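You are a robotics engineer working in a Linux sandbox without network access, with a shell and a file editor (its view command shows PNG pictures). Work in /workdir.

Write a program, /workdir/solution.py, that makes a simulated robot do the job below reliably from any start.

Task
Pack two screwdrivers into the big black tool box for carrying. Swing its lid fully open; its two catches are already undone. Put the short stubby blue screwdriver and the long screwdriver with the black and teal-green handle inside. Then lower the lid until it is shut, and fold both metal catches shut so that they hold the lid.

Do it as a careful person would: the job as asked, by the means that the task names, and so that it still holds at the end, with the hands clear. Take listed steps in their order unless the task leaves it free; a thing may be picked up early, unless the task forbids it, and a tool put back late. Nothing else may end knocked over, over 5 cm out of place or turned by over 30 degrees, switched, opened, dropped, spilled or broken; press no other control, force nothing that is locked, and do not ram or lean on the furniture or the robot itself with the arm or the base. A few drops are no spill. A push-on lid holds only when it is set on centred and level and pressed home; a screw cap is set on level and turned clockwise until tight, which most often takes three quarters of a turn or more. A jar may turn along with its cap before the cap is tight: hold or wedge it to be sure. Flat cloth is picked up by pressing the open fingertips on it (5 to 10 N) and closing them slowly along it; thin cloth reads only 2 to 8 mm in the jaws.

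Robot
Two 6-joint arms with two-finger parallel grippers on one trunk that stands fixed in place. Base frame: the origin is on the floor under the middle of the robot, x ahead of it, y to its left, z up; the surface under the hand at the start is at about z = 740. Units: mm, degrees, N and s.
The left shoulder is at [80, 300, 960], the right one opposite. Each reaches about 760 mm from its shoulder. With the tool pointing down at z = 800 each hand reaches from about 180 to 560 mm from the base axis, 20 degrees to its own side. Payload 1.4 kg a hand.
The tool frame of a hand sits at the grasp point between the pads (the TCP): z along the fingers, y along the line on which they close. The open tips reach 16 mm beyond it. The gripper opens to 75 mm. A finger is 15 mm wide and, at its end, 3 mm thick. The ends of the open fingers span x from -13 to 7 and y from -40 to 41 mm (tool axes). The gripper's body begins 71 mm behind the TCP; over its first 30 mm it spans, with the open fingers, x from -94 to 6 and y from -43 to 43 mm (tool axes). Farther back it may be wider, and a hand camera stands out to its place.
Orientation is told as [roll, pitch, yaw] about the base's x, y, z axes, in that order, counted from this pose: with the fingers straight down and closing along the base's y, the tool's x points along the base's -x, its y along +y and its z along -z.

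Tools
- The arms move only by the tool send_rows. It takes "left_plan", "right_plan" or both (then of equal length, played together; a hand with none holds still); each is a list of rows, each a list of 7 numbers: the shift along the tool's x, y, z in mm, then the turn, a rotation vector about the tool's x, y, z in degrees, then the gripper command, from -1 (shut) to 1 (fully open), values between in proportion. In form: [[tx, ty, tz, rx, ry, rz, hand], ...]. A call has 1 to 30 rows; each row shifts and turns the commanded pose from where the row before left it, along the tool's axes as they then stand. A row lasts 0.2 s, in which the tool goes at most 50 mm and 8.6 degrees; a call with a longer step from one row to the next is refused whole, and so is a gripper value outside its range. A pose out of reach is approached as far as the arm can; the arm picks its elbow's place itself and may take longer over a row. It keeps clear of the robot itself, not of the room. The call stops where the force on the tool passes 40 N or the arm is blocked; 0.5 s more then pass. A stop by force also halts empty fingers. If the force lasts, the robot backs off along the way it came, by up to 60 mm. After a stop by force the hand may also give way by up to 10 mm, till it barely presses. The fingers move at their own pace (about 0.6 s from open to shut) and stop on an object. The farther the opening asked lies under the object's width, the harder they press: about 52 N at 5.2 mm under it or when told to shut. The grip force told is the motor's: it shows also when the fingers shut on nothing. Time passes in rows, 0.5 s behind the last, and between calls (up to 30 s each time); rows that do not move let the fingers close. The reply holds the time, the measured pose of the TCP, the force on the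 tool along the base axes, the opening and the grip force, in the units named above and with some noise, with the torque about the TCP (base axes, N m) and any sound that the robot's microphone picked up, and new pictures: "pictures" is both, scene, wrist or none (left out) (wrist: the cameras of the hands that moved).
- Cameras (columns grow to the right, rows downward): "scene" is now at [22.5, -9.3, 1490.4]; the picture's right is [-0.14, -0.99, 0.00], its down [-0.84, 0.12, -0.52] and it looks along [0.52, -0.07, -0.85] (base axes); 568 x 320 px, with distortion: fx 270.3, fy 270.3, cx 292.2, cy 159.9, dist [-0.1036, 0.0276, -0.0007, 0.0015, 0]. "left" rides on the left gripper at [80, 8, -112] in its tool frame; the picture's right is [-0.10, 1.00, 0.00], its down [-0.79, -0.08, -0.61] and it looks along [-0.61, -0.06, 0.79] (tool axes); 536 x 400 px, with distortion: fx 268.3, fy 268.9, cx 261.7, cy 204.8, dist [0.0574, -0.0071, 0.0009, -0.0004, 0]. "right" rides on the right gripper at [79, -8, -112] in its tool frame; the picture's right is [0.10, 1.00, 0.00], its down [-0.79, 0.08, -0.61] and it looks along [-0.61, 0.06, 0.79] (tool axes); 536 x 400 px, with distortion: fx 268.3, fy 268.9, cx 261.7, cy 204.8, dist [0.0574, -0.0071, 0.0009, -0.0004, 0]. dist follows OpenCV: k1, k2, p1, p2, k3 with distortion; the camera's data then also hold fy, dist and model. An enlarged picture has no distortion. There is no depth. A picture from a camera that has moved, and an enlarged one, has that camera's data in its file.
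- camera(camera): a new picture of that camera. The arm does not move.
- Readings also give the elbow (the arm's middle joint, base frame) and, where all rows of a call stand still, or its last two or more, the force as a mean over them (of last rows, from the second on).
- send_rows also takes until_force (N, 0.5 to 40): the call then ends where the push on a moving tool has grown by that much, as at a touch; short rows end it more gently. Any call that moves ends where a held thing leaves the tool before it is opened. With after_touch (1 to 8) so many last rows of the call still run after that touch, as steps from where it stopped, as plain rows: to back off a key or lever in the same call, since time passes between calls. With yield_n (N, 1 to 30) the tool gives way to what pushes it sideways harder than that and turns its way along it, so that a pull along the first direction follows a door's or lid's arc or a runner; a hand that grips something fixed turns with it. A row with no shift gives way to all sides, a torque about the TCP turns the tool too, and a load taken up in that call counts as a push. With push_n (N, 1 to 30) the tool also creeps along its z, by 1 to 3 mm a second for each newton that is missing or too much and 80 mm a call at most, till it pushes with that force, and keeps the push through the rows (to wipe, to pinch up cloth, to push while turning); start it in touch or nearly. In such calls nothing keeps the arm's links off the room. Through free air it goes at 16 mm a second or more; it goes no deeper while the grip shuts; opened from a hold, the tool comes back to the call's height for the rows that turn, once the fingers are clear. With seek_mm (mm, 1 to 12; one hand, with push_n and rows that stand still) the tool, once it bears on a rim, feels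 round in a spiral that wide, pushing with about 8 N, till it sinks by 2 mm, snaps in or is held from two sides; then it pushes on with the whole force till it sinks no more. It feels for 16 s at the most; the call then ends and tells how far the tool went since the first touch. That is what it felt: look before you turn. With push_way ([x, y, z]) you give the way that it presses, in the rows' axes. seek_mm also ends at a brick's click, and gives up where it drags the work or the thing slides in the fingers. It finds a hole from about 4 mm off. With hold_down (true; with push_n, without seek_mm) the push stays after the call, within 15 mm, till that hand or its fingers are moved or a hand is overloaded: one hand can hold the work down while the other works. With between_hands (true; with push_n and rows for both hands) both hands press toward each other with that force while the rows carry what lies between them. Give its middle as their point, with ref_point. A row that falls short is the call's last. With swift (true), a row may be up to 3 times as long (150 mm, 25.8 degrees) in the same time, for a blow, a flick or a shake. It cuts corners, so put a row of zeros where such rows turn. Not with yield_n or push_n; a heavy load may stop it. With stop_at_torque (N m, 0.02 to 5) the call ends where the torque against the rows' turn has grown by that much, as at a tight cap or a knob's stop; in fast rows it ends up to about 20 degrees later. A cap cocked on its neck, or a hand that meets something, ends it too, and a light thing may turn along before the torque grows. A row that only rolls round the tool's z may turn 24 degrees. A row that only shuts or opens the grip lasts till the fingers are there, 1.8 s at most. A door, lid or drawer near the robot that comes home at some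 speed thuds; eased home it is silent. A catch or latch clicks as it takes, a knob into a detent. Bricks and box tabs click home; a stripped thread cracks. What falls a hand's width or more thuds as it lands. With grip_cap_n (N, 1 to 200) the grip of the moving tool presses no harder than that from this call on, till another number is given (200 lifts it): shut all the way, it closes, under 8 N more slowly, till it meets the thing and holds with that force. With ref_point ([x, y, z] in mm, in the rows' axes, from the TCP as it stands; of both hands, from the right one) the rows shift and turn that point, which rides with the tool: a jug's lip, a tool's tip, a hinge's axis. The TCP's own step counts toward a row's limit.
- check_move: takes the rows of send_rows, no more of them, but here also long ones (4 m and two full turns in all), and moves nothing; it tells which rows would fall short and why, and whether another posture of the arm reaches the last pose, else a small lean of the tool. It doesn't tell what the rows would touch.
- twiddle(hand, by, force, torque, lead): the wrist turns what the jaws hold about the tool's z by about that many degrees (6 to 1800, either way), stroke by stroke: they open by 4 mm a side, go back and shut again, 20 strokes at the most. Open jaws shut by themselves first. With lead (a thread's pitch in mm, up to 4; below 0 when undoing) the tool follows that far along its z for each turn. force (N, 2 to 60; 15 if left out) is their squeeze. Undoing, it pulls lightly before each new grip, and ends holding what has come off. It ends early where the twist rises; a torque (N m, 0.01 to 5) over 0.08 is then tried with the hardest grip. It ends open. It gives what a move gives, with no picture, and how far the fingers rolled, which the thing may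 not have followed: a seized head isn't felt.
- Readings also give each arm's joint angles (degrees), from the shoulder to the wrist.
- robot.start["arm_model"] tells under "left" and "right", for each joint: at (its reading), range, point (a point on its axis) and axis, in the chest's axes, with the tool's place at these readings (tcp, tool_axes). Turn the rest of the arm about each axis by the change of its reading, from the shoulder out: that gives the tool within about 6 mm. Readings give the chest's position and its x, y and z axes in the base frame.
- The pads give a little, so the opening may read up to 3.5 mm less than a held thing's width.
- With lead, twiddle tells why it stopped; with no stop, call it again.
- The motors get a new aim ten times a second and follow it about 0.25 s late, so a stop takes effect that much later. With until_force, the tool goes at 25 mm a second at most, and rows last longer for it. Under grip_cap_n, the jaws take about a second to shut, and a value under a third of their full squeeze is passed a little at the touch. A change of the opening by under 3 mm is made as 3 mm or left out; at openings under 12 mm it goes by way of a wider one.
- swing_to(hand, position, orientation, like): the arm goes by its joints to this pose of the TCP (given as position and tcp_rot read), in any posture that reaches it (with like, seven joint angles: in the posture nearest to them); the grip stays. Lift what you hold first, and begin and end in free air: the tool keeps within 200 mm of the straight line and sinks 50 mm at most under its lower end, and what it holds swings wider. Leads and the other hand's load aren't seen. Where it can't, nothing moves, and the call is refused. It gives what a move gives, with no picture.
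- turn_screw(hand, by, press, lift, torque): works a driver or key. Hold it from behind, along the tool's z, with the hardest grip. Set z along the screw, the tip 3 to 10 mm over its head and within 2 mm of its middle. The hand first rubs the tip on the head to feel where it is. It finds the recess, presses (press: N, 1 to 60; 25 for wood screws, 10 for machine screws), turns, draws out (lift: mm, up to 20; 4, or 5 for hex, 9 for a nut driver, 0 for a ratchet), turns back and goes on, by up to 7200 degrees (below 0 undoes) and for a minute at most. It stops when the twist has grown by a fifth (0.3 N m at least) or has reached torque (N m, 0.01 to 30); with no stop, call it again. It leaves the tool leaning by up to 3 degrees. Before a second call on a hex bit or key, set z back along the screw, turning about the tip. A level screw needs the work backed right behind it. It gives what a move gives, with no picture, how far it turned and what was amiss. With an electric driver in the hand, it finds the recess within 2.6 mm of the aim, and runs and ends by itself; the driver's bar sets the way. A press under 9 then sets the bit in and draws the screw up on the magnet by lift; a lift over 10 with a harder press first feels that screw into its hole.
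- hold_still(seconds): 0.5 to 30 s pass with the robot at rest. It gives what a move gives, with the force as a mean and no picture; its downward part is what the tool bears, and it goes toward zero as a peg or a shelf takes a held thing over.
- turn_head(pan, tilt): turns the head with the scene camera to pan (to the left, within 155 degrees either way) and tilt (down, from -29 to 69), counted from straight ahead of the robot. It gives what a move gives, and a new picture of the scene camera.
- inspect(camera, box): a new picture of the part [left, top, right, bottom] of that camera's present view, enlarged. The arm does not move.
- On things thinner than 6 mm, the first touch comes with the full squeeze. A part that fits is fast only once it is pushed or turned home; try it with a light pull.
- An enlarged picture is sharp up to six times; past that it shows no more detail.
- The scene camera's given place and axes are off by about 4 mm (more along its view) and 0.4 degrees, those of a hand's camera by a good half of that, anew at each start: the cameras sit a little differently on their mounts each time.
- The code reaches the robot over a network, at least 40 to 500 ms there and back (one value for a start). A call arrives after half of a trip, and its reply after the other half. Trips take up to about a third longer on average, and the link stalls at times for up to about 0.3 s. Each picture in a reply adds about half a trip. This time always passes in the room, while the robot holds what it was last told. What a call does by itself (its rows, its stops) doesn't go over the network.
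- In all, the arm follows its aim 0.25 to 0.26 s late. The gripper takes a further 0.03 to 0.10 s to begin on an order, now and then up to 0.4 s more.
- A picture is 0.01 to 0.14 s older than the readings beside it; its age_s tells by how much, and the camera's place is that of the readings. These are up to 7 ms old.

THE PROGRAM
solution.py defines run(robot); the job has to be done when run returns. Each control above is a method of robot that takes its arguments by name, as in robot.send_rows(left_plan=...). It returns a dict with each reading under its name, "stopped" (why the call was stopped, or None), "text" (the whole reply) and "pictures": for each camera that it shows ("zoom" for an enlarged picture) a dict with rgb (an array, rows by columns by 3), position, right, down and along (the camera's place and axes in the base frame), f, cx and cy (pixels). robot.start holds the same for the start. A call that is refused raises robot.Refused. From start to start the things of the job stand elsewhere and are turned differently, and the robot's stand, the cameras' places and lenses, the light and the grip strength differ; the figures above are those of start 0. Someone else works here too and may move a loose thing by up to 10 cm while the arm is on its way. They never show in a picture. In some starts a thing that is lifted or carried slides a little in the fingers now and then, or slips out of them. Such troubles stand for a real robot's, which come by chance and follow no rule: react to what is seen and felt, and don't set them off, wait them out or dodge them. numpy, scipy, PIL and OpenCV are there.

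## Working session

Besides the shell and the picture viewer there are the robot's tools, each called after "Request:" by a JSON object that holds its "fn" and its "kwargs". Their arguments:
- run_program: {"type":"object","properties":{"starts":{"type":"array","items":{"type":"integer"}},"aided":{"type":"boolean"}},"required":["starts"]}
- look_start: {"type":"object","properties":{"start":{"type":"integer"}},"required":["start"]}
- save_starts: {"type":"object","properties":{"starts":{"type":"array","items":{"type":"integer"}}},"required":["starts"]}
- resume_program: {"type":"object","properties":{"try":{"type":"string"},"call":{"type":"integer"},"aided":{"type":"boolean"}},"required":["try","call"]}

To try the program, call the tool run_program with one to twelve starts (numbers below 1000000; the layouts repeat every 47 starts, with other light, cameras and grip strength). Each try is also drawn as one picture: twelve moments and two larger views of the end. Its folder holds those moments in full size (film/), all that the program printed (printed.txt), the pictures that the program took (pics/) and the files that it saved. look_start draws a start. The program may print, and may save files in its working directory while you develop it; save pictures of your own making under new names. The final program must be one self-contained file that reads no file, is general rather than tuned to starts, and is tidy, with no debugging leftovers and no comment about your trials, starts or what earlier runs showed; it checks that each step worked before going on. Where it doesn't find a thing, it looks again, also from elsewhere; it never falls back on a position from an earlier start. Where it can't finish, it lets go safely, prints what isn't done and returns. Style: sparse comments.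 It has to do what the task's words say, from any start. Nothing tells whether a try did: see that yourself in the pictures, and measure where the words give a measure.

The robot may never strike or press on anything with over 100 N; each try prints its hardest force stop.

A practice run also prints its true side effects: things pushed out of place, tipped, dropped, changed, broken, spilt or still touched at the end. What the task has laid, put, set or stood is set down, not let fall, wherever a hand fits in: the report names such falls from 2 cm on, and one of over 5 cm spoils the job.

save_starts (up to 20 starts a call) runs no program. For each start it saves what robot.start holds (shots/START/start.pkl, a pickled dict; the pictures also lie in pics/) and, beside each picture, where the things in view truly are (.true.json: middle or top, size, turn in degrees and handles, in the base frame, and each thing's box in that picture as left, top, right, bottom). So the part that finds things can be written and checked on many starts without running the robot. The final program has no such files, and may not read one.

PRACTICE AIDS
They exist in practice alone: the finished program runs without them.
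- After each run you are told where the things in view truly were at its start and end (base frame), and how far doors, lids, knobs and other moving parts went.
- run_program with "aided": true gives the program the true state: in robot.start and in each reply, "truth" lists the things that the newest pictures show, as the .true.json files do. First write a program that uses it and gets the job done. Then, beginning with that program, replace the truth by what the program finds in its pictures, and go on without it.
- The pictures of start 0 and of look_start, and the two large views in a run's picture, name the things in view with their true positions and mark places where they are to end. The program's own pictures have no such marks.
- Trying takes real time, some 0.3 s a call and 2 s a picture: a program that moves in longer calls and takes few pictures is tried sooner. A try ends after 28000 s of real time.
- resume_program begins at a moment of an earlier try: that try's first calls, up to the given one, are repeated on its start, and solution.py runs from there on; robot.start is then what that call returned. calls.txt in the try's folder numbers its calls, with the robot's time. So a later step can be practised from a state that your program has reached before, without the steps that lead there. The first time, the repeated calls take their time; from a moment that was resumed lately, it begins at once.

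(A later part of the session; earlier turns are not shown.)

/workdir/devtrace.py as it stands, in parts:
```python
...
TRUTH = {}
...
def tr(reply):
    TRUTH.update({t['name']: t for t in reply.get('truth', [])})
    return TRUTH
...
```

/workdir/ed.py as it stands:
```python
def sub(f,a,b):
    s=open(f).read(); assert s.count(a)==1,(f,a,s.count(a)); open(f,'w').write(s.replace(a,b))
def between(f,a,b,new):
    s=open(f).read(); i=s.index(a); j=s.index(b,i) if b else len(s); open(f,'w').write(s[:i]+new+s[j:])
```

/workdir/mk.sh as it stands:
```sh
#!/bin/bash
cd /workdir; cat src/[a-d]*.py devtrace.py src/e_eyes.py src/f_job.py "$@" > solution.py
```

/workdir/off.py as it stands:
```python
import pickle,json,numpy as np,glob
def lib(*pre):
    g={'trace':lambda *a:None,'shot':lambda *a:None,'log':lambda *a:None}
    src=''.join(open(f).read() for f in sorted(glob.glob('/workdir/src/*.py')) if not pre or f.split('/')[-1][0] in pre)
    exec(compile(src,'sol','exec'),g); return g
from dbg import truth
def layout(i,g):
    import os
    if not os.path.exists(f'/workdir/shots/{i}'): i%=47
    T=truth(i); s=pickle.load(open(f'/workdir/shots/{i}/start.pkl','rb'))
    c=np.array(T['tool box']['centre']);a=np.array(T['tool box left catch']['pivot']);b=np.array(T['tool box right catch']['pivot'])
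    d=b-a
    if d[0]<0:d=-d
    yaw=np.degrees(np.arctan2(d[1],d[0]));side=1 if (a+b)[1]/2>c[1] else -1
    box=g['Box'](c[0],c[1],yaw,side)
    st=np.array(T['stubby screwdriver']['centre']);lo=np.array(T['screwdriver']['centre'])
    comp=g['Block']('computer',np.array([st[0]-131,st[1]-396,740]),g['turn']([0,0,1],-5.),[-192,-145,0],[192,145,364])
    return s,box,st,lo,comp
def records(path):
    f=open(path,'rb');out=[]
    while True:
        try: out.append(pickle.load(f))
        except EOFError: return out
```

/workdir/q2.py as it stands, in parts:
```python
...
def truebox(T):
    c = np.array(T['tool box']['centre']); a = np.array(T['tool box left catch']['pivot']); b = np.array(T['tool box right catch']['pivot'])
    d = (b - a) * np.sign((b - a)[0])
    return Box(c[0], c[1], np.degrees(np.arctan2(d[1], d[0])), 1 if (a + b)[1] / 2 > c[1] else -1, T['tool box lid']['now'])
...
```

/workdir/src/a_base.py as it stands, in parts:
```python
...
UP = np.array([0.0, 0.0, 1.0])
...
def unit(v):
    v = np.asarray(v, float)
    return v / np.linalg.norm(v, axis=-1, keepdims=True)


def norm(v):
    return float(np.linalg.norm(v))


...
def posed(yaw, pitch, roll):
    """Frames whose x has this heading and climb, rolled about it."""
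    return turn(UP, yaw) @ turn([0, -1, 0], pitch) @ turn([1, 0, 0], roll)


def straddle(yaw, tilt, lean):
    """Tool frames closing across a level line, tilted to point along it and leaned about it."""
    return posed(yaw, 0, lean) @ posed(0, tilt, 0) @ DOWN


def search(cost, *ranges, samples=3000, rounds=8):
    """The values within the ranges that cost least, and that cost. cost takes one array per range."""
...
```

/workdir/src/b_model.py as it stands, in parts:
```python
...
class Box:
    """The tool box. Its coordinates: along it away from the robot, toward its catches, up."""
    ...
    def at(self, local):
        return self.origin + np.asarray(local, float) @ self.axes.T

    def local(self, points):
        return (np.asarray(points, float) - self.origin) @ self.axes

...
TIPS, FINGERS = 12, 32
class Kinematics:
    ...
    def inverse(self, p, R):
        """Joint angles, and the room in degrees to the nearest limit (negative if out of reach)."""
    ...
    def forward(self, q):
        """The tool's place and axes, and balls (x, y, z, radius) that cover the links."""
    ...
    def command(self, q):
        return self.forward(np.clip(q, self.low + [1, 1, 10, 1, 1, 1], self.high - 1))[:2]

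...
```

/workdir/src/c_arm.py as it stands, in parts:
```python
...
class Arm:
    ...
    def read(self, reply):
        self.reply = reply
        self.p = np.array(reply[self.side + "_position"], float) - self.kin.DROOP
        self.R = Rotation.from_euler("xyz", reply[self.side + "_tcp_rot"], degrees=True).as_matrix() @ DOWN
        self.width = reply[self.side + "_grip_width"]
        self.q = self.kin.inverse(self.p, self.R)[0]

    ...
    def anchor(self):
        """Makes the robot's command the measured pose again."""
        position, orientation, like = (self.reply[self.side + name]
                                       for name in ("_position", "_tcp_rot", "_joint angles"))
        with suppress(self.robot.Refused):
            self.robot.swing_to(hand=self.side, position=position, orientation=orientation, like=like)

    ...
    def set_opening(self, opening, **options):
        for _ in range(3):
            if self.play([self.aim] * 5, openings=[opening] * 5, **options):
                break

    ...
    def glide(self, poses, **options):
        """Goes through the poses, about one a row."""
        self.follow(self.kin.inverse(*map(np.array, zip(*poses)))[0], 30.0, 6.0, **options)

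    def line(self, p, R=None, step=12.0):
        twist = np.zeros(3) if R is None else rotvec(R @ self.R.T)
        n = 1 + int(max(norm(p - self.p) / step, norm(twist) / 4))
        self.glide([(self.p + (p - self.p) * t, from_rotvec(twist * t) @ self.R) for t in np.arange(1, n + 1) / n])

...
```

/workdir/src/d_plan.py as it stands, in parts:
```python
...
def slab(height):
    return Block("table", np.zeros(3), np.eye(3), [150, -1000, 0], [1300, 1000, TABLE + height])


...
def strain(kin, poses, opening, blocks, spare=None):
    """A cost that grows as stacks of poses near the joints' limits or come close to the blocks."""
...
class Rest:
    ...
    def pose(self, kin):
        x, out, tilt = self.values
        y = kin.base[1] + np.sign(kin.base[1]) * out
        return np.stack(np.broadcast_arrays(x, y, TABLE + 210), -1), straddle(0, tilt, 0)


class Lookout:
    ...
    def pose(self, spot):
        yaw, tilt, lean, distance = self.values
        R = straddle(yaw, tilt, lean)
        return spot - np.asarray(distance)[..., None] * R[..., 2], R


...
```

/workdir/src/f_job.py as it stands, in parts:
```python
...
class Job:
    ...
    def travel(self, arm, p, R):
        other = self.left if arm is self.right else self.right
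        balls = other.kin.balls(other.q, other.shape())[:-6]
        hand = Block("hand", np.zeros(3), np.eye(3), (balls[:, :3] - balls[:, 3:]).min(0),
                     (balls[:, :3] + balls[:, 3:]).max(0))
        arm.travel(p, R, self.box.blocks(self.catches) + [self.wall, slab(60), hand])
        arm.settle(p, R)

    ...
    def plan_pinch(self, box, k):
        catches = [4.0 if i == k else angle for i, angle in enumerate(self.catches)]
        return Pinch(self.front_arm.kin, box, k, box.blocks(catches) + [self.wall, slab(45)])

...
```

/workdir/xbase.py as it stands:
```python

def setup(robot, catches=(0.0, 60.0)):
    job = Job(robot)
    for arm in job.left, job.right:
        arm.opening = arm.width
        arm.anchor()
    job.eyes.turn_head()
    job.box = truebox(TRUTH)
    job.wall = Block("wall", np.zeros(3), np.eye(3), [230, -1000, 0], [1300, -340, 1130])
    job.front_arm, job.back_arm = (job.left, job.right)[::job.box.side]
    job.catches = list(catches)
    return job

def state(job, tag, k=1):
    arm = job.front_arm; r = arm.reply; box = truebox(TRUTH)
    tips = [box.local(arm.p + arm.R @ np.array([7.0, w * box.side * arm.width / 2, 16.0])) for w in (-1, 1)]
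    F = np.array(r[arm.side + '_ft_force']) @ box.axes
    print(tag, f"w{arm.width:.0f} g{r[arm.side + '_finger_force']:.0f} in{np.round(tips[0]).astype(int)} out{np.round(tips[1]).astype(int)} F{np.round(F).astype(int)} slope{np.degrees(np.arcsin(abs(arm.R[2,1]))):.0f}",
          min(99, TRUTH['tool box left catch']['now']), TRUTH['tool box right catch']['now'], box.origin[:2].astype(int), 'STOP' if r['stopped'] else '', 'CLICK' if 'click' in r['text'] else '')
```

```bash
cd /workdir && cat > x.py <<'EOF'

def raw(job, tag, **kw):
    r = job.robot.send_rows(pictures="none", **kw); tr(r)
    for arm in job.left, job.right: arm.read(r)
    box = truebox(TRUTH)
    skip = ('left_', 'right_', 'chest', 'head', 'time', 'right joints', 'left joints', 'stops so')
    print(tag, f"t{r['time_s']}", *[f"{a.side[0]} p{np.round(box.local(a.p)).astype(int)} F{np.round(np.array(r[a.side+'_ft_force']) @ box.axes).astype(int)}" for a in (job.front_arm, job.back_arm)],
          TRUTH['tool box left catch']['now'], TRUTH['tool box right catch']['now'], box.origin[:2].astype(int), round(box.yaw), r['stopped'], *[l for l in r['text'].split('\n') if not l.startswith(skip)])
    return r

def run(robot):
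    job = setup(robot); arm = job.front_arm
    box = job.box
    print(box.origin, box.yaw, box.side)
    pinch = job.plan_pinch(box, 1)
    p, R, hover = pinch.pose(box)
    arm.set_opening(0)
    p = box.at([110, 60, 175])
    job.travel(arm, p + 40 * UP, R)
    arm.line(p - 15 * UP, R, 6)
    still = [[0, 0, 0, 0, 0, 0, -1.0]] * 20
    way = list(map(float, arm.aim[1].T @ -UP))
    for i in range(3):
        raw(job, 'push', **{arm.side + '_plan': still}, push_n=25, push_way=way)
    raw(job, 'still', **{arm.side + '_plan': still[:3]})
    for i in range(2):
        raw(job, 'hold', **{arm.side + '_plan': still}, push_n=25, push_way=way, hold_down=True)
    r = robot.hold_still(seconds=2); print(r[arm.side + '_ft_force'], r['stopped'])
    arm.read(r); arm.anchor(); arm.aim = arm.p, arm.R
    arm.line(p + 40 * UP, R)
EOF
./mk.sh xbase.py x.py
```

```text
(no output)
```

Request:
{"fn": "resume_program", "kwargs": {"try": "runs/035_start157", "call": 123, "aided": true}}

```text
start 157: the program crashed; ended at 371 s after 4 calls; force stops 0; side effects: none; picture: runs/038_start157/film.png
truly, at the start (base frame, mm): tool box lid middle [631.0, 128.0, 896.0], turned to -0.0 degrees (shut 0.0, open 105.0); stubby screwdriver middle [610.0, -90.0, 755.0], turned 90.0 degrees; tool box middle [631.0, 123.0, 801.0], turned -177.0 degrees; screwdriver middle [476.0, -177.0, 756.0], turned 94.0 degrees; tool box left catch middle [734.0, 256.0, 835.0], turned to 60.0 degrees (shut 0.0, open 60.0); tool box right catch middle [514.0, 244.0, 835.0], turned to 60.0 degrees (shut 0.0, open 60.0); fan connector middle [502.0, -285.0, 743.0], turned 173.0 degrees; washer bag middle [448.0, -260.0, 748.0]; dusting brush middle [405.0, 370.0, 748.0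], turned -178.0 degrees; washer middle [451.0, -237.0, 741.0], turned 90.0 degrees; fan lead middle [533.0, -222.0, 742.0]; case fan rotor middle [592.0, -257.0, 753.0], turned to -0.0 degrees (shut 0.0, open 360.0); case fan middle [592.0, -257.0, 752.0], turned 118.0 degrees; washer middle [440.0, -225.0, 741.0], turned 90.0 degrees; computer middle [479.0, -486.0, 922.0], turned 85.0 degrees; sponge middle [370.0, 470.0, 756.0]
truly, at the end (base frame, mm): tool box lid middle [631.0, 126.0, 896.0], turned to -0.0 degrees (shut 0.0, open 105.0); tool box middle [631.0, 121.0, 801.0], turned -176.0 degrees; tool box left catch middle [733.0, 254.0, 835.0], turned to 60.0 degrees (shut 0.0, open 60.0); tool box right catch middle [515.0, 223.0, 854.0], turned to 0.0 degrees (shut 0.0, open 60.0); drive dock middle [606.0, 400.0, 773.0], turned 90.0 degrees; dusting brush middle [405.0, 370.0, 748.0], turned -178.0 degrees; washer bag middle [448.0, -260.0, 748.0]; washer middle [440.0, -225.0, 741.0], turned 90.0 degrees; warranty leaflet middle [384.0, -101.0, 740.0], its own corners [[431.0, -163.0, 740.0], [428.0, -38.0, 741.0], [338.0, -40.0, 740.0], [341.0, -165.0, 740.0]], 100% lying open; supply switch middle [321.0, -474.0, 800.0], turned to -10.0 degrees (shut -10.0, open 10.0); computer middle [479.0, -486.0, 922.0], turned 85.0 degrees; fan connector middle [502.0, -285.0, 743.0], turned 173.0 degrees; sponge middle [370.0, 470.0, 756.0]; fan lead middle [533.0, -222.0, 742.0]; dock cord middle [524.0, 537.0, 746.0]; hard drive middle [812.0, 317.0, 753.0], turned 92.0 degrees
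truly, parts that move: tool box lid turns from 0 (shut) to 105 (open) degrees: -0 at the start, -0 to -0 on the way, -0 at the end; tool box left catch turns from 0 (shut) to 60 (open) degrees: 60 at the start, 60 to 60 on the way, 60 at the end; tool box right catch turns from 0 (shut) to 60 (open) degrees: 60 at the start, 0 to 60 on the way, 0 at the end; case fan rotor turns from 0 (shut) to 360 (open) degrees: -0 at the start, -0 to -0 on the way, -0 at the end; supply switch turns from -10 (shut) to 10 (open) degrees: -10 at the start, -10 to -10 on the way, -10 at the end
[631. 121. 740.] 3.6411852579013417 1
Traceback (most recent call last):
  File "solution.py", line 1583, in run
    job.travel(arm, p + 40 * UP, R)
    ~~~~~~~~~~^^^^^^^^^^^^^^^^^^^^^
  File "solution.py", line 1172, in travel
    arm.travel(p, R, self.box.blocks(self.catches) + [self.wall, slab(60), hand])
    ~~~~~~~~~~^^^^^^^^^^^^^^^^^^^^^^^^^^^^^^^^^^^^^^^^^^^^^^^^^^^^^^^^^^^^^^^^^^^
  File "solution.py", line 472, in travel
    raise Trouble(f"the {self.side} arm does not reach")
<run_path>.Trouble: the left arm does not reach
```

```bash
cd /workdir && python - <<'EOF'
from ed import *
sub('x.py', "p = box.at([110, 60, 175])", "p = box.at([70, 80, 168])")
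sub('x.py', "job.travel(arm, p + 40 * UP, R)", "job.travel(arm, p + 30 * UP, R)")
sub('x.py', "arm.line(p + 40 * UP, R)", "arm.line(p + 30 * UP, R)")
EOF
./mk.sh xbase.py x.py
```

```text
(no output)
```

Request:
{"fn": "resume_program", "kwargs": {"try": "runs/035_start157", "call": 123, "aided": true}}

```text
start 157: the program ran to its end; ended at 408 s after 15 calls; force stops 0; side effects: none; picture: runs/039_start157/film.png
truly, at the start (base frame, mm): tool box lid middle [631.0, 128.0, 896.0], turned to -0.0 degrees (shut 0.0, open 105.0); stubby screwdriver middle [610.0, -90.0, 755.0], turned 90.0 degrees; tool box middle [631.0, 123.0, 801.0], turned -177.0 degrees; screwdriver middle [476.0, -177.0, 756.0], turned 94.0 degrees; tool box left catch middle [734.0, 256.0, 835.0], turned to 60.0 degrees (shut 0.0, open 60.0); tool box right catch middle [514.0, 244.0, 835.0], turned to 60.0 degrees (shut 0.0, open 60.0); fan connector middle [502.0, -285.0, 743.0], turned 173.0 degrees; washer bag middle [448.0, -260.0, 748.0]; dusting brush middle [405.0, 370.0, 748.0], turned -178.0 degrees; washer middle [451.0, -237.0, 741.0], turned 90.0 degrees; fan lead middle [533.0, -222.0, 742.0]; case fan rotor middle [592.0, -257.0, 753.0], turned to -0.0 degrees (shut 0.0, open 360.0); case fan middle [592.0, -257.0, 752.0], turned 118.0 degrees; washer middle [440.0, -225.0, 741.0], turned 90.0 degrees; computer middle [479.0, -486.0, 922.0], turned 85.0 degrees; sponge middle [370.0, 470.0, 756.0]
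truly, at the end (base frame, mm): tool box lid middle [634.0, 124.0, 896.0], turned to -0.0 degrees (shut 0.0, open 105.0); tool box middle [634.0, 119.0, 801.0], turned -177.0 degrees; tool box left catch middle [736.0, 252.0, 835.0], turned to 60.0 degrees (shut 0.0, open 60.0); tool box right catch middle [518.0, 222.0, 854.0], turned to 0.0 degrees (shut 0.0, open 60.0); hard drive middle [812.0, 317.0, 753.0], turned 92.0 degrees; washer bag middle [448.0, -260.0, 748.0]; washer middle [440.0, -225.0, 741.0], turned 90.0 degrees; warranty leaflet middle [384.0, -101.0, 740.0], its own corners [[431.0, -163.0, 740.0], [428.0, -38.0, 741.0], [338.0, -40.0, 740.0], [341.0, -165.0, 740.0]], 100% lying open; drive dock middle [606.0, 400.0, 773.0], turned 90.0 degrees; supply switch middle [321.0, -474.0, 800.0], turned to -10.0 degrees (shut -10.0, open 10.0); computer middle [479.0, -486.0, 922.0], turned 85.0 degrees; fan connector middle [502.0, -285.0, 743.0], turned 173.0 degrees; fan lead middle [533.0, -222.0, 742.0]; hard drive middle [812.0, 454.0, 753.0], turned 87.0 degrees; processor middle [850.0, -35.0, 746.0], turned 98.0 degrees; chip tray middle [850.0, -35.0, 743.0], turned 98.0 degrees
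truly, parts that move: tool box lid turns from 0 (shut) to 105 (open) degrees: -0 at the start, -0 to -0 on the way, -0 at the end; tool box left catch turns from 0 (shut) to 60 (open) degrees: 60 at the start, 60 to 60 on the way, 60 at the end; tool box right catch turns from 0 (shut) to 60 (open) degrees: 60 at the start, 0 to 60 on the way, 0 at the end; case fan rotor turns from 0 (shut) to 360 (open) degrees: -0 at the start, -0 to -0 on the way, -0 at the end; supply switch turns from -10 (shut) to 10 (open) degrees: -10 at the start, -10 to -10 on the way, -10 at the end
[631. 121. 740.] 3.6411852579013417 1
push t381.9 l p[ 97  75 158] F[-7  2 11] r p[-356 -341  210] F[-1  0 -1] 60.0 0.0 [632 121] 3 None
push t386.7 l p[ 99  76 155] F[-10   6  24] r p[-355 -341  210] F[0 1 0] 60.0 0.0 [633 120] 3 None
push t391.5 l p[100  77 154] F[-11   6  26] r p[-358 -338  210] F[-1  0 -1] 60.0 0.0 [634 119] 3 None
still t392.8 l p[100  77 154] F[-11   6  25] r p[-358 -338  210] F[ 0 -1  1] 60.0 0.0 [634 119] 3 None
hold t397.6 l p[100  77 154] F[-11   6  26] r p[-358 -338  210] F[ 0 -1  0] 60.0 0.0 [634 119] 3 None
hold t402.3 l p[100  77 154] F[-10   6  26] r p[-358 -338  210] F[-1  0 -1] 60.0 0.0 [634 119] 3 None
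[-10.0, 5.1, 25.4] None
```

```bash
cd /workdir && grep -h -i -E "block|stopped" runs/03[5-7]*/log.txt | sed -E 's/box .* (stopped in)/\1/' | grep -v "left the tool" | cut -c1-260 | head -30; tail -5 runs/039*/log.txt | cut -c1-200
```

```text
TROUBLE the right arm was stopped on its way
TROUBLE the right arm was stopped on its way
TROUBLE the right arm was stopped on its way
TROUBLE the right arm was stopped on its way
  l t412.3 p[711 234 882] lag[ 68  23 113] F[4 0 2] w74.6 stopped in row 5 (left hand): the arm was blocked (hand on something outside); the commanded pose is now the measured one
  l t414.8 p[710 227 885] lag[ 67  16 117] F[6 1 1] w59.7 stopped in row 4 (left hand): the arm was blocked (hand on something outside); the commanded pose is now the measured one
  l t429.8 p[708 235 877] lag[105  34 153] F[-5 -2  2] w74.8 stopped in row 6 (left hand): the arm was blocked (hand on something outside); the commanded pose is now the measured one
  l t432.7 p[706 227 883] lag[103  26 159] F[-9  0  0] w59.7 stopped in row 5 (left hand): the arm was blocked (hand on something outside); the commanded pose is now the measured one
  l t370.8 p[511 244 917] lag[ 0 -1  0] F[ 0 -1  0] w0.0 box [631.0, 121.0] -176.0 -0.0 60.0 0.0 
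  l t374.6 p[694 206 935] lag[-1  2  7] F[-3  1  0] w0.0 box [631.0, 121.0] -176.0 -0.0 60.0 0.0 
  l t377.2 p[698 206 904] lag[ 4  1 21] F[-6  2  4] w0.0 box [631.0, 121.0] -176.0 -0.0 60.0 0.0 
  l t408.1 p[696 206 936] lag[  0   2 -12] F[-8  0 -2] w0.0 box [634.0, 119.0] -177.0 -0.0 60.0 0.0 
```

```bash
cd /workdir && cat > xpress.py <<'EOF'

class Press:
    TIP = np.array([7.0, 0.0, 16.0])
    FOLD = [(176, 90), (142, 84), (129, 98), (120, 111), (116, 122), (116, 132)]
    BRACE = [(-135, 140), (-104, 132)]

    def __init__(self, kin, box, path, span, blocks, spare):
        self.path, self.face = path, np.sign(path[0][0])

        def cost(*values):
            slope, tilt, skew, along = self.values = values
            R, places = self.axes(box), self.places(box)
            q = kin.inverse(places[-1], R)[0]
            give = kin.give(q, self.TIP, -self.face * box.front)
            self.soft = np.linalg.norm(kin.forward(q + give)[0] - kin.forward(q)[0], axis=-1)
            return (strain(kin, [(p, R) for p in places], 0, blocks, spare) + 0.3 * self.soft
                    + 0.001 * (slope - 45) ** 2 + 0.0003 * tilt ** 2 + 0.003 * skew ** 2 + 0.03 * (span[1] - along))

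        self.values, self.cost = search(cost, (20, 75), (-20, 62), (-30, 30), span, samples=1000, rounds=6)
        cost(*np.array(self.values)[:, None]); self.values = np.ravel(self.values)

    def axes(self, box):
        slope, tilt, skew, _ = self.values
        return posed(box.yaw, 0, -self.face * box.side * slope) @ straddle(skew, tilt, 0)

    def places(self, box):
        tip = self.axes(box) @ self.TIP
        return [box.at(np.stack(np.broadcast_arrays(self.values[3], *point), -1)) - tip for point in self.path]


def plan_both(lk, rk, box, k, wall, catches):
    fk, bk = (lk, rk)[::box.side]
    blocks = box.blocks([4.0 if i == k else a for i, a in enumerate(catches)]) + [wall, slab(45)]
    u = Box.CATCHES[k]
    front = Press(fk, box, Press.FOLD, (u - 8, u - 2), blocks, {"lid": TIPS, "body": TIPS, f"catch{k}": FINGERS})
    back = Press(bk, box, Press.BRACE, (u - 110, u - 5), blocks, {"lid": TIPS, "body": TIPS})
    return front, back
EOF
cat q7.py | head -40
```

```text
# offline: transfer plan costs for near layouts
import sys,time
from off import *
g=lib(); np.set_printoptions(precision=1,suppress=True,linewidth=200)
class Rb: pass
for i in map(int,sys.argv[1:]):
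    s,box,st,lo,comp=layout(i,g)
    rb=Rb(); rb.start=s; job=g['Job'](rb)
    job.wall=g['Block']('wall',np.zeros(3),np.eye(3),[230,-1000,0],[1300,st[1]-242,1130])
    job.box=box.with_lid(105.)
    D={g['Stubby']:g['Stubby'](st-[16,0,0],np.eye(3)),g['Long']:g['Long'](lo-70*g['heading'](4.),g['turn'](g['UP'],4.))}
    job.drivers=D; t=time.time(); o=[]
    for k,d in D.items():
        pk=job.plan_transfer(d); pt=job.plan_put(d,*pk.pose(d)[:2])
        o.append(f"x{d.origin[0]:.0f} tilt {pk.tilt} grasp {pk.grasp} pick {pk.cost:.1f} put {pt.cost:.1f}")
    print(i,box.side,box.origin[:2],*o,f"{time.time()-t:.1f}s",sep=' | ',flush=True)
```

```bash
cd /workdir && cat off.py && cat > q10.py <<'EOF'
import sys,time
from off import *
g=lib(); np.set_printoptions(precision=0,suppress=True,linewidth=200)
exec(open('xpress.py').read(),g)
for i in range(47):
    s,box,st,lo,comp=layout(i,g)
    wall=g['Block']('wall',np.zeros(3),np.eye(3),[230,-1000,0],[1300,st[1]-242,1130])
    lk,rk=(g['Kinematics'](s,x) for x in ('left','right'))
    o=[]
    for k in 0,1:
        f,b=g['plan_both'](lk,rk,box,k,wall,[60*(1-k),60])
        o.append(f"f{f.cost:.1f} {f.values} s{f.soft[0]:.0f} b{b.cost:.1f} {b.values} s{b.soft[0]:.0f}")
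    print(i,box.side,box.origin[:2],round(box.yaw),*o,sep=' | ',flush=True)
EOF
OMP_NUM_THREADS=1 python q10.py | sed 's/\. / /g; s/\.\]/]/g; s/  */ /g'
```

```text
import pickle,json,numpy as np,glob
def lib(*pre):
    g={'trace':lambda *a:None,'shot':lambda *a:None,'log':lambda *a:None}
    src=''.join(open(f).read() for f in sorted(glob.glob('/workdir/src/*.py')) if not pre or f.split('/')[-1][0] in pre)
    exec(compile(src,'sol','exec'),g); return g
from dbg import truth
def layout(i,g):
    import os
    if not os.path.exists(f'/workdir/shots/{i}'): i%=47
    T=truth(i); s=pickle.load(open(f'/workdir/shots/{i}/start.pkl','rb'))
    c=np.array(T['tool box']['centre']);a=np.array(T['tool box left catch']['pivot']);b=np.array(T['tool box right catch']['pivot'])
    d=b-a
    if d[0]<0:d=-d
    yaw=np.degrees(np.arctan2(d[1],d[0]));side=1 if (a+b)[1]/2>c[1] else -1
    box=g['Box'](c[0],c[1],yaw,side)
    st=np.array(T['stubby screwdriver']['centre']);lo=np.array(T['screwdriver']['centre'])
    comp=g['Block']('computer',np.array([st[0]-131,st[1]-396,740]),g['turn']([0,0,1],-5.),[-192,-145,0],[192,145,364])
    return s,box,st,lo,comp
def records(path):
    f=open(path,'rb');out=[]
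    while True:
        try: out.append(pickle.load(f))
        except EOFError: return out
0 | -1 | [629 80] | 0 | f1.2 [ 52 -1 -1 -112] s4 b1.2 [ 51 4 0 -115] s4 | f3.5 [ 66 44 5 102] s7 b3.1 [ 56 46 -6 105] s7
1 | -1 | [576 88] | -5 | f1.0 [ 51 -9 -0 -112] s3 b1.2 [ 51 5 0 -115] s4 | f2.4 [ 42 34 1 108] s7 b2.6 [ 55 41 -2 105] s7
2 | -1 | [621 107] | -10 | f1.1 [ 54 -9 -1 -112] s3 b1.5 [ 51 18 0 -115] s4 | f2.5 [ 51 37 2 108] s7 b4.3 [53 47 -7 57] s7
3 | 1 | [688 71] | -6 | f1.8 [ 52 24 -0 -112] s5 b1.3 [ 54 3 -1 -115] s4 | f915.0 [ 22 62 -1 102] s9 b4.3 [56 46 5 64] s7
4 | 1 | [631 40] | -6 | f1.4 [ 51 11 -0 -112] s4 b1.1 [ 53 -2 -1 -115] s4 | f8.0 [ 20 54 -14 102] s8 b2.7 [ 56 40 1 105] s7
5 | 1 | [547 84] | 4 | f1.0 [ 51 2 1 -112] s3 b1.0 [ 52 -1 -0 -115] s3 | f1.9 [ 53 25 -1 108] s5 b2.3 [ 54 33 1 105] s6
6 | -1 | [528 82] | 4 | f1.0 [ 52 0 -1 -112] s3 b0.9 [ 51 2 1 -115] s3 | f2.1 [ 54 29 0 108] s6 b1.7 [ 52 20 -1 105] s5
7 | 1 | [560 77] | 5 | f1.0 [ 51 2 1 -112] s3 b1.1 [ 52 1 -0 -115] s4 | f2.0 [ 53 26 -1 108] s6 b2.5 [ 54 37 2 105] s7
8 | -1 | [636 33] | -4 | f1.2 [ 52 0 -0 -112] s4 b1.3 [ 51 8 -0 -115] s4 | f3.0 [ 56 42 3 104] s7 b3.8 [52 45 -5 75] s7
9 | 1 | [684 14] | 3 | f1.4 [ 52 7 0 -112] s4 b1.5 [ 52 14 1 -115] s5 | f24.8 [ 52 53 -8 102] s8 b5.1 [55 46 6 38] s7
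10 | 1 | [640 95] | -2 | f1.4 [ 51 12 -0 -112] s4 b1.2 [ 53 -2 -1 -115] s4 | f6.3 [ 21 54 -15 102] s8 b3.6 [56 45 4 85] s7
11 | 1 | [651 81] | 5 | f1.2 [ 51 3 0 -112] s4 b1.4 [ 53 9 -0 -115] s4 | f3.2 [ 53 45 -8 102] s7 b4.6 [57 46 5 53] s7
12 | -1 | [623 31] | 1 | f1.2 [ 52 2 -0 -112] s4 b1.2 [ 52 2 0 -115] s4 | f3.2 [ 61 44 6 104] s7 b2.8 [ 52 43 -2 105] s7
13 | 1 | [583 71] | 0 | f1.1 [ 51 2 1 -112] s4 b1.1 [ 53 -1 -1 -115] s3 | f2.4 [ 51 38 -1 107] s7 b2.5 [ 55 35 1 105] s7
14 | -1 | [603 24] | -3 | f1.1 [ 53 1 -1 -112] s3 b1.2 [ 51 2 0 -115] s4 | f2.5 [ 57 36 1 108] s7 b2.8 [ 53 43 -3 105] s7
15 | 1 | [520 77] | -4 | f1.0 [ 51 1 1 -112] s3 b0.9 [ 54 -5 -1 -115] s3 | f2.0 [ 52 29 -0 107] s6 b1.7 [ 56 15 -0 105] s5
16 | 1 | [631 123] | 3 | f1.2 [ 51 4 1 -112] s4 b1.3 [ 53 4 -0 -115] s4 | f3.2 [ 48 46 -9 103] s7 b4.2 [63 45 3 68] s7
17 | 1 | [600 -6] | -7 | f1.3 [ 52 4 0 -112] s4 b1.0 [ 52 -0 -1 -115] s3 | f3.5 [ 43 48 -11 102] s7 b2.2 [ 56 29 1 105] s6
18 | -1 | [591 47] | 6 | f1.2 [ 51 2 -1 -112] s4 b1.0 [ 52 2 1 -115] s3 | f3.0 [ 56 43 4 103] s7 b2.2 [ 55 29 -2 105] s6
19 | 1 | [570 58] | -3 | f1.1 [ 51 2 0 -112] s4 b1.0 [ 53 -2 -1 -115] s3 | f2.4 [ 52 37 -1 108] s6 b2.2 [ 56 28 2 105] s6
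20 | -1 | [578 61] | 0 | f1.1 [ 52 0 -0 -112] s3 b1.1 [ 51 2 1 -115] s3 | f2.4 [ 55 34 2 108] s6 b2.3 [ 54 35 -2 105] s6
21 | -1 | [576 9] | -1 | f1.0 [ 52 2 -1 -112] s3 b1.1 [ 52 2 0 -115] s3 | f2.3 [ 55 31 1 108] s6 b2.4 [ 55 34 -0 105] s6
22 | -1 | [547 137] | 0 | f1.0 [ 54 -5 -1 -112] s3 b1.1 [ 50 2 1 -115] s3 | f2.3 [ 57 29 2 107] s6 b2.1 [ 49 33 -1 105] s6
23 | -1 | [631 -16] | 1 | f1.3 [ 51 2 -1 -112] s4 b1.2 [ 52 1 0 -115] s4 | f3.4 [ 52 46 9 103] s7 b3.0 [ 57 45 -5 105] s7
24 | 1 | [549 -2] | -2 | f1.0 [ 52 2 0 -112] s3 b0.9 [ 52 1 -1 -115] s3 | f2.1 [ 53 29 -2 108] s6 b2.0 [ 55 24 2 105] s6
25 | -1 | [542 84] | 3 | f1.0 [ 52 -0 -0 -112] s3 b1.0 [ 51 2 0 -115] s3 | f2.2 [ 54 30 1 108] s6 b1.9 [ 52 25 -1 105] s5
26 | -1 | [542 85] | -1 | f1.0 [ 50 -11 -1 -112] s3 b1.0 [ 51 2 1 -115] s3 | f2.3 [ 42 31 0 108] s7 b2.0 [ 52 29 -0 105] s6
27 | 1 | [595 67] | 1 | f1.1 [ 51 2 1 -112] s4 b1.1 [ 52 -0 -1 -115] s4 | f2.5 [ 50 38 -0 108] s7 b2.7 [ 51 42 2 105] s7
28 | -1 | [576 52] | -3 | f1.0 [ 53 -1 -1 -112] s3 b1.1 [ 51 2 1 -115] s4 | f2.2 [ 56 30 1 108] s6 b2.4 [ 51 38 -1 105] s7
29 | -1 | [592 100] | 0 | f1.1 [ 53 -1 -1 -112] s4 b1.1 [ 51 3 1 -115] s4 | f2.7 [ 55 40 2 108] s7 b2.5 [ 51 39 -1 105] s7
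30 | 1 | [629 36] | 3 | f1.2 [ 51 2 1 -112] s4 b1.3 [ 52 3 0 -115] s4 | f2.8 [ 55 42 -3 106] s7 b3.5 [58 46 7 94] s7
31 | 1 | [613 1] | 6 | f1.1 [ 52 1 0 -112] s3 b1.3 [ 51 4 -1 -115] s4 | f2.4 [ 55 35 -2 108] s7 b3.3 [58 46 5 96] s7
32 | 1 | [603 101] | -8 | f1.4 [ 50 14 -0 -112] s4 b1.1 [ 54 -8 -1 -115] s3 | f4.7 [ 22 53 -14 102] s8 b2.3 [ 59 30 1 105] s6
33 | -1 | [540 79] | -5 | f1.0 [ 52 2 -0 -112] s3 b1.1 [ 51 2 1 -115] s3 | f2.2 [ 37 28 1 108] s6 b2.2 [ 53 33 -1 105] s6
34 | -1 | [561 128] | 4 | f1.1 [ 53 -1 -0 -112] s4 b1.0 [ 51 2 1 -115] s3 | f2.7 [ 55 39 2 108] s7 b2.1 [ 52 30 -2 105] s6
35 | 1 | [586 66] | 0 | f1.1 [ 51 3 0 -112] s4 b1.1 [ 52 -2 -0 -115] s3 | f2.5 [ 52 37 -1 106] s7 b2.6 [ 50 38 2 105] s7
36 | -1 | [628 82] | 1 | f1.3 [ 53 1 -1 -112] s4 b1.2 [ 52 3 0 -115] s4 | f4.9 [ 68 45 5 102] s7 b2.9 [ 61 44 -3 105] s7
37 | -1 | [570 126] | -6 | f1.0 [ 54 -8 -1 -112] s3 b1.2 [ 50 8 -0 -115] s4 | f2.2 [ 54 28 -1 108] s6 b2.6 [ 51 42 -2 105] s7
38 | -1 | [640 36] | -7 | f1.1 [ 53 -1 -1 -112] s4 b1.4 [ 51 13 0 -115] s4 | f2.8 [ 57 40 3 108] s7 b4.3 [58 45 -4 59] s7
39 | -1 | [545 149] | -1 | f1.0 [ 54 -6 -1 -112] s3 b1.1 [ 50 3 0 -115] s4 | f2.2 [ 56 29 1 108] s6 b2.1 [ 53 33 -0 105] s6
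40 | -1 | [589 27] | 6 | f1.2 [ 52 2 -0 -112] s4 b1.0 [ 53 1 0 -115] s3 | f2.9 [ 55 43 5 106] s7 b2.1 [ 54 29 -1 105] s6
41 | -1 | [575 51] | 1 | f1.1 [ 52 1 -0 -112] s3 b1.0 [ 51 2 0 -115] s3 | f2.4 [ 53 35 2 108] s7 b2.2 [ 53 32 -2 105] s6
42 | 1 | [595 55] | -9 | f1.3 [ 51 10 0 -112] s4 b1.0 [ 54 -6 -1 -115] s3 | f4.2 [ 28 51 -14 104] s8 b2.1 [ 55 26 2 105] s6
43 | 1 | [521 50] | 11 | f0.8 [ 53 0 1 -112] s2 b1.1 [ 51 2 -0 -115] s3 | f1.5 [ 53 9 0 108] s5 b2.3 [ 55 34 1 105] s6
44 | -1 | [587 58] | -9 | f1.0 [ 54 -5 -1 -112] s3 b1.3 [ 52 8 0 -115] s4 | f2.0 [ 56 25 1 108] s6 b3.0 [ 53 47 -7 105] s7
45 | -1 | [599 112] | 11 | f1.4 [ 49 9 -0 -112] s5 b1.0 [ 52 2 0 -115] s3 | f20.4 [ 48 52 9 102] s8 b2.1 [ 54 28 -1 105] s6
46 | 1 | [537 35] | 6 | f0.9 [ 52 1 1 -112] s3 b1.0 [ 52 1 -0 -115] s3 | f1.7 [ 54 18 -1 108] s5 b2.2 [ 53 32 1 105] s6
```

```bash
cd /workdir && cat > x.py <<'EOF'

def raw(job, tag, **kw):
    r = job.robot.send_rows(pictures="none", **kw); tr(r)
    for arm in job.left, job.right: arm.read(r)
    box = truebox(TRUTH)
    skip = ('left_', 'right_', 'chest', 'head', 'time', 'right joints', 'left joints', 'stops so')
    print(tag, f"t{r['time_s']}", *[f"{a.side[0]} p{np.round(box.local(a.p + a.R @ Press.TIP)).astype(int)} F{np.round(np.array(r[a.side+'_ft_force']) @ box.axes).astype(int)}" for a in (job.front_arm, job.back_arm)],
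          TRUTH['tool box left catch']['now'], TRUTH['tool box right catch']['now'], box.origin[:2].astype(int), round(box.yaw), r['stopped'], *[l for l in r['text'].split('\n') if not l.startswith(skip)])
    return r

def run(robot):
    job = setup(robot); arms = job.front_arm, job.back_arm
    box = job.box
    plans = plan_both(job.left.kin, job.right.kin, box, 1, job.wall, job.catches)
    for arm, plan in list(zip(arms, plans))[::-1]:
        arm.set_opening(0, grip_cap_n=200)
        R, way = plan.axes(box), plan.places(box)
        job.travel(arm, way[0], R)
        arm.glide([(a + t * (b - a), R) for a, b in zip(way, way[1:]) for t in (0.33, 0.67, 1)])
    tips = [a.p + a.R @ Press.TIP for a in arms]
    d = unit((tips[1] - tips[0]) * [1, 1, 0])
    qs = [a.q for a in arms]
    gives = [a.kin.give(a.q, Press.TIP, s * d) for a, s in zip(arms, (1, -1))]
    def ramp(forces, **kw):
        plan = {}
        for a, q, g in zip(arms, qs, gives):
            rows = a.rows([a.kin.command(q + f * g) for f in forces], [0] * len(forces), 49, 8.5)
            assert len(rows) == len(forces), len(rows)
            plan[a.side + '_plan'] = [r for r, _ in rows]; a.aim = rows[-1][1]
        return raw(job, f'F{forces[-1]}', **plan, **kw)
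    ramp([0])
    for f in range(0, 24, 3):
        r = ramp([f + 1, f + 2, f + 3])
        if r['stopped']: break
    else:
        r = ramp([24] * 10)
    if r['stopped']:
        for a in arms: print(a.side, a.reply[a.side + '_ft_force'])
        r = robot.hold_still(seconds=1); tr(r); print(r['left_ft_force'], r['right_ft_force'], truebox(TRUTH).origin)
    else:
        ramp(list(range(22, -4, -2)))
EOF
./mk.sh xbase.py xpress.py x.py
```

```text
(no output)
```

Request:
{"fn": "resume_program", "kwargs": {"try": "runs/035_start157", "call": 123, "aided": true}}

```text
start 157: the program ran to its end; ended at 411 s after 21 calls; force stops 0; side effects: tool box lid is still touched; picture: runs/040_start157/film.png
truly, at the start (base frame, mm): tool box lid middle [631.0, 128.0, 896.0], turned to -0.0 degrees (shut 0.0, open 105.0); stubby screwdriver middle [610.0, -90.0, 755.0], turned 90.0 degrees; tool box middle [631.0, 123.0, 801.0], turned -177.0 degrees; screwdriver middle [476.0, -177.0, 756.0], turned 94.0 degrees; tool box left catch middle [734.0, 256.0, 835.0], turned to 60.0 degrees (shut 0.0, open 60.0); tool box right catch middle [514.0, 244.0, 835.0], turned to 60.0 degrees (shut 0.0, open 60.0); fan connector middle [502.0, -285.0, 743.0], turned 173.0 degrees; washer bag middle [448.0, -260.0, 748.0]; dusting brush middle [405.0, 370.0, 748.0], turned -178.0 degrees; washer middle [451.0, -237.0, 741.0], turned 90.0 degrees; fan lead middle [533.0, -222.0, 742.0]; case fan rotor middle [592.0, -257.0, 753.0], turned to -0.0 degrees (shut 0.0, open 360.0); case fan middle [592.0, -257.0, 752.0], turned 118.0 degrees; washer middle [440.0, -225.0, 741.0], turned 90.0 degrees; computer middle [479.0, -486.0, 922.0], turned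 85.0 degrees; sponge middle [370.0, 470.0, 756.0]
truly, at the end (base frame, mm): tool box lid middle [628.0, 96.0, 896.0], turned to -0.0 degrees (shut 0.0, open 105.0); tool box middle [628.0, 91.0, 801.0], turned 171.0 degrees; tool box left catch middle [754.0, 184.0, 853.0], turned to 4.3 degrees (shut 0.0, open 60.0); tool box right catch middle [536.0, 216.0, 854.0], turned to 0.0 degrees (shut 0.0, open 60.0); hard drive middle [812.0, 317.0, 753.0], turned 92.0 degrees; block battery middle [775.0, -99.0, 753.0], turned 90.0 degrees; drive dock middle [606.0, 400.0, 773.0], turned 90.0 degrees; speed dial middle [786.0, -146.0, 777.0], turned to 0.0 degrees (shut 0.0, open 270.0); processor middle [852.0, -45.0, 746.0], turned 112.0 degrees; hard drive middle [812.0, 454.0, 753.0], turned 87.0 degrees; chip tray middle [853.0, -47.0, 743.0], turned 113.0 degrees; fan tester middle [775.0, -148.0, 758.0], turned 90.0 degrees; tester switch middle [788.0, -195.0, 771.0], turned to -10.0 degrees (shut -10.0, open 10.0); case fan rotor middle [592.0, -257.0, 753.0], turned to -0.0 degrees (shut 0.0, open 360.0); case fan middle [592.0, -257.0, 752.0], turned 118.0 degrees; fan lead middle [533.0, -222.0, 742.0]
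truly, parts that move: tool box lid turns from 0 (shut) to 105 (open) degrees: -0 at the start, -0 to -0 on the way, -0 at the end; tool box left catch turns from 0 (shut) to 60 (open) degrees: 60 at the start, 3.8 to 60 on the way, 4.3 at the end; tool box right catch turns from 0 (shut) to 60 (open) degrees: 60 at the start, 0 to 60 on the way, 0 at the end; case fan rotor turns from 0 (shut) to 360 (open) degrees: -0 at the start, -0 to -0 on the way, -0 at the end; supply switch turns from -10 (shut) to 10 (open) degrees: -10 at the start, -10 to -10 on the way, -10 at the end; speed dial turns from 0 (shut) to 270 (open) degrees: 0 at the start, 0 to 0 on the way, 0 at the end; tester switch turns from -10 (shut) to 10 (open) degrees: -10 at the start, -10 to -10 on the way, -10 at the end
F0 t393.8 l p[104 119 125] F[0 0 1] r p[  62 -105  131] F[-1  0  0] 11.8 0.0 [631 121] 4 None
F3 t395.1 l p[100 110 125] F[-6  1  0] r p[ 59 -96 134] F[ 5 -2  1] 4.1 0.0 [631 121] 4 None
F6 t396.5 l p[ 99 108 123] F[-12   2   0] r p[ 59 -95 135] F[-10  -7   0] 4.0 0.0 [631 121] 4 None
F9 t397.9 l p[ 96 107 123] F[-2  7  2] r p[ 57 -83 142] F[ 3 -1  0] 3.8 0.0 [631 120] 3 None
F12 t399.2 l p[ 78  93 126] F[2 5 0] r p[ 35 -35 149] F[-10  -6   0] 4.3 0.0 [633 109] 1 None
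F15 t400.6 l p[ 71  92 127] F[ 5  8 -1] r p[ 30 -20 154] F[-8 -9  1] 4.3 0.0 [631 103] -2 None
F18 t401.9 l p[ 64  91 127] F[10 11 -1] r p[ 21  -2 159] F[ 4 -6  1] 4.3 0.0 [629  98] -6 None
F21 t403.3 l p[ 56  91 128] F[ 1 12  0] r p[ 14  11 157] F[ -4 -11   1] 4.3 0.0 [628  91] -9 None
F24 t404.6 l p[ 55  89 128] F[-2 13  2] r p[ 13  13 157] F[ -4 -15   1] 4.3 0.0 [628  91] -9 None
F24 t407.4 l p[ 55  89 128] F[-4 12  0] r p[ 13  13 158] F[  2 -12   1] 4.3 0.0 [628  91] -9 None
F-2 t410.9 l p[ 75 179 124] F[-7 -3  1] r p[ 85 -61 139] F[-7 -2  2] 4.3 0.0 [628  91] -9 None
```

```bash
cd /workdir && python - <<'EOF'
from ed import *
sub('xpress.py', "BRACE = [(-135, 140), (-104, 132)]", "BRACE = [(-135, 110), (-104, 95)]")
sub('x.py', "d = unit((tips[1] - tips[0]) * [1, 1, 0])", "d = -box.front")
sub('x.py', "a.kin.give(a.q, Press.TIP, s * d)", "a.kin.give(a.q, Press.TIP, s * d - 0.15 * UP)")
EOF
./mk.sh xbase.py xpress.py x.py
```

```text
(no output)
```

Request:
{"fn": "resume_program", "kwargs": {"try": "runs/035_start157", "call": 123, "aided": true}}

```text
start 157: the program ran to its end; ended at 405 s after 19 calls; force stops 1, the hardest at 40 N; side effects: tool box is still touched; tool box lid is still touched; picture: runs/041_start157/film.png
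truly, at the start (base frame, mm): tool box lid middle [631.0, 128.0, 896.0], turned to -0.0 degrees (shut 0.0, open 105.0); stubby screwdriver middle [610.0, -90.0, 755.0], turned 90.0 degrees; tool box middle [631.0, 123.0, 801.0], turned -177.0 degrees; screwdriver middle [476.0, -177.0, 756.0], turned 94.0 degrees; tool box left catch middle [734.0, 256.0, 835.0], turned to 60.0 degrees (shut 0.0, open 60.0); tool box right catch middle [514.0, 244.0, 835.0], turned to 60.0 degrees (shut 0.0, open 60.0); fan connector middle [502.0, -285.0, 743.0], turned 173.0 degrees; washer bag middle [448.0, -260.0, 748.0]; dusting brush middle [405.0, 370.0, 748.0], turned -178.0 degrees; washer middle [451.0, -237.0, 741.0], turned 90.0 degrees; fan lead middle [533.0, -222.0, 742.0]; case fan rotor middle [592.0, -257.0, 753.0], turned to -0.0 degrees (shut 0.0, open 360.0); case fan middle [592.0, -257.0, 752.0], turned 118.0 degrees; washer middle [440.0, -225.0, 741.0], turned 90.0 degrees; computer middle [479.0, -486.0, 922.0], turned 85.0 degrees; sponge middle [370.0, 470.0, 756.0]
truly, at the end (base frame, mm): tool box lid middle [632.0, 128.0, 896.0], turned to -0.0 degrees (shut 0.0, open 105.0); tool box middle [632.0, 123.0, 801.0], turned -177.0 degrees; tool box left catch middle [735.0, 240.0, 853.0], turned to 4.3 degrees (shut 0.0, open 60.0); tool box right catch middle [516.0, 225.0, 854.0], turned to 0.0 degrees (shut 0.0, open 60.0); block battery middle [775.0, -99.0, 753.0], turned 90.0 degrees; hard drive middle [812.0, 317.0, 753.0], turned 92.0 degrees; speed dial middle [786.0, -146.0, 777.0], turned to 0.0 degrees (shut 0.0, open 270.0); processor middle [850.0, -35.0, 746.0], turned 98.0 degrees; chip tray middle [850.0, -35.0, 743.0], turned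 98.0 degrees; fan tester middle [775.0, -148.0, 758.0], turned 90.0 degrees; drive dock middle [606.0, 400.0, 773.0], turned 90.0 degrees; tester switch middle [788.0, -195.0, 771.0], turned to -10.0 degrees (shut -10.0, open 10.0); hard drive middle [812.0, 454.0, 753.0], turned 87.0 degrees; fan lead middle [533.0, -222.0, 742.0]; case fan rotor middle [592.0, -257.0, 753.0], turned to -0.0 degrees (shut 0.0, open 360.0); case fan middle [592.0, -257.0, 752.0], turned 118.0 degrees
truly, parts that move: tool box lid turns from 0 (shut) to 105 (open) degrees: -0 at the start, -0 to -0 on the way, -0 at the end; tool box left catch turns from 0 (shut) to 60 (open) degrees: 60 at the start, 3.1 to 60 on the way, 4.3 at the end; tool box right catch turns from 0 (shut) to 60 (open) degrees: 60 at the start, 0 to 60 on the way, 0 at the end; case fan rotor turns from 0 (shut) to 360 (open) degrees: -0 at the start, -0 to -0 on the way, -0 at the end; supply switch turns from -10 (shut) to 10 (open) degrees: -10 at the start, -10 to -10 on the way, -10 at the end; speed dial turns from 0 (shut) to 270 (open) degrees: 0 at the start, 0 to 0 on the way, 0 at the end; tester switch turns from -10 (shut) to 10 (open) degrees: -10 at the start, -10 to -10 on the way, -10 at the end
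F0 t393.9 l p[104 120 127] F[-3 -1  0] r p[  65 -103   96] F[ 5  0 -1] 12.9 0.0 [631 121] 4 None
F3 t395.2 l p[102 110 129] F[-12   0   2] r p[ 60 -96  94] F[-4 -3  0] 4.2 0.0 [631 121] 4 None
F6 t396.6 l p[101 108 129] F[0 4 1] r p[ 59 -94  93] F[ 0 -4  2] 4.0 0.0 [631 121] 4 None
F9 t398.0 l p[101 106 129] F[-6  6  1] r p[ 56 -93  89] F[-6 -9  2] 3.8 0.0 [631 121] 4 None
F12 t399.3 l p[100 104 130] F[-7  9  2] r p[ 53 -92  84] F[ -5 -11   2] 3.5 0.0 [631 121] 4 None
F15 t400.7 l p[100 102 130] F[-2 12  1] r p[ 52 -91  82] F[  3 -12   1] 3.3 0.0 [631 121] 4 None
F18 t402.0 l p[ 99 100 130] F[ 4 15  4] r p[ 49 -90  78] F[ -4 -17   2] 3.1 0.0 [631 121] 4 None
F21 t403.2 l p[ 98  95 133] F[-2  2  0] r p[ 53 -96  71] F[ 4  0 -2] 4.3 0.0 [632 123] 3 stopped in row 2 (left hand): the force on the tool passed its limit at 40 N (the readings are from after the stop); the commanded pose is now the measured one stopped in row 2 (left hand): the force on the tool passed its limit at 40 N (the readings are from after the stop); the commanded pose is now the measured one
left [-1.7, 1.6, -0.3]
right [3.5, 0.7, -1.6]
[-0.8, 1.8, -0.4] [2.5, 0.3, -0.9] [632. 123. 740.]
```

```bash
cd /workdir && cat runs/037_start157/printed.txt | cut -c1-150 | head -60; grep -h -o -E "tool box (left|right) catch[^;]*on the way" -r runs/03[0-5]*/*.txt | head
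```

```text
== k 0 [ 38.    2.2  -0.1 -10. ] force 6.9
  o50 w51 g9 in[-119   72  151] out[-119  110  118] F[0 3 8] slope41 60.0 -0.0 [631 121]  
  o46 w47 g0 in[-119   75  155] out[-120  110  124] F[1 1 1] slope42 60.0 0.0 [631 120] STOP 
== k 0 [ 38.    2.2  -0.1 -10. ] force 18.0
  o56 w57 g3 in[-120   71  149] out[-120  115  112] F[-4  4 16] slope41 60.0 0.0 [631 120]  
  o53 w54 g3 in[-120   71  149] out[-120  112  114] F[-3  5 16] slope41 60.0 0.0 [631 120]  
  o50 w51 g16 in[-120   71  149] out[-120  110  116] F[-2  5 17] slope41 60.0 -0.0 [631 120]  
  o46 w46 g0 in[-122   77  153] out[-123  111  122] F[0 0 1] slope42 60.0 0.0 [632 119] STOP 
Hitch: the catch does not click.
== k 1 [ 38.   42.7  -8.  -14. ] force 6.5
  o56 w56 g3 in[ 88  67 149] out[ 98 110 115] F[-5  3  7] slope37 4.2 0.0 [632 119]  
  o53 w54 g0 in[ 92  69 152] out[103 110 120] F[ 9  1 -1] slope37 4.3 0.0 [632 119] STOP 
== k 1 [ 38.   42.7  -8.  -14. ] force 9.1
  o56 w57 g2 in[ 82  68 148] out[ 90 111 112] F[-1  3  8] slope39 4.3 0.0 [632 119]  
  o53 w52 g6 in[ 82  70 147] out[ 89 109 114] F[-1  3  9] slope40 3.9 0.0 [632 119]  
  o50 w50 g0 in[ 83  74 155] out[ 91 111 123] F[6 0 1] slope40 4.3 0.0 [632 118] STOP 
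== k 1 [ 48.   42.7  -8.  -14. ] force 6.7
  o56 w56 g2 in[ 85  84 148] out[ 93 121 107] F[2 1 6] slope48 4.3 0.0 [632 118]  
  o53 w54 g2 in[ 84  84 148] out[ 93 119 109] F[1 2 7] slope48 4.3 0.0 [632 118]  
  o50 w50 g2 in[ 84  85 149] out[ 92 117 111] F[6 3 8] slope48 4.3 0.0 [632 118]  
  o46 w47 g3 in[ 84  85 148] out[ 92 115 114] F[3 2 8] slope48 4.3 0.0 [632 118]  
  o43 w44 g3 in[ 85  85 148] out[ 92 113 115] F[0 0 8] slope48 4.3 0.0 [632 118]  
  o40 w40 g3 in[ 84  85 148] out[ 91 111 118] F[0 1 8] slope48 4.3 0.0 [632 118]  
  o37 w38 g6 in[ 85  85 148] out[ 91 109 120] F[1 1 8] slope48 3.9 0.0 [632 118]  
  o34 w35 g7 in[ 84  86 148] out[ 90 109 122] F[0 2 8] slope48 3.8 0.0 [632 118]  
  o30 w30 g0 in[ 86  86 155] out[ 91 106 132] F[1 0 0] slope49 4.3 0.0 [632 118] STOP 
Traceback (most recent call last):
  File "solution.py", line 1590, in run
    if not arm.clicks: squeeze(pinch, truebox(TRUTH), lead)
                       ~~~~~~~^^^^^^^^^^^^^^^^^^^^^^^^^^^^^
  File "solution.py", line 1570, in squeeze
    arm.set_opening(pinch.OPENING); job.travel(arm, hover + 20 * UP, R)
                                    ~~~~~~~~~~^^^^^^^^^^^^^^^^^^^^^^^^^
  File "solution.py", line 1172, in travel
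    arm.travel(p, R, self.box.blocks(self.catches) + [self.wall, slab(60), hand])
    ~~~~~~~~~~^^^^^^^^^^^^^^^^^^^^^^^^^^^^^^^^^^^^^^^^^^^^^^^^^^^^^^^^^^^^^^^^^^^
  File "solution.py", line 472, in travel
    raise Trouble(f"the {self.side} arm does not reach")
<run_path>.Trouble: the left arm does not reach
```

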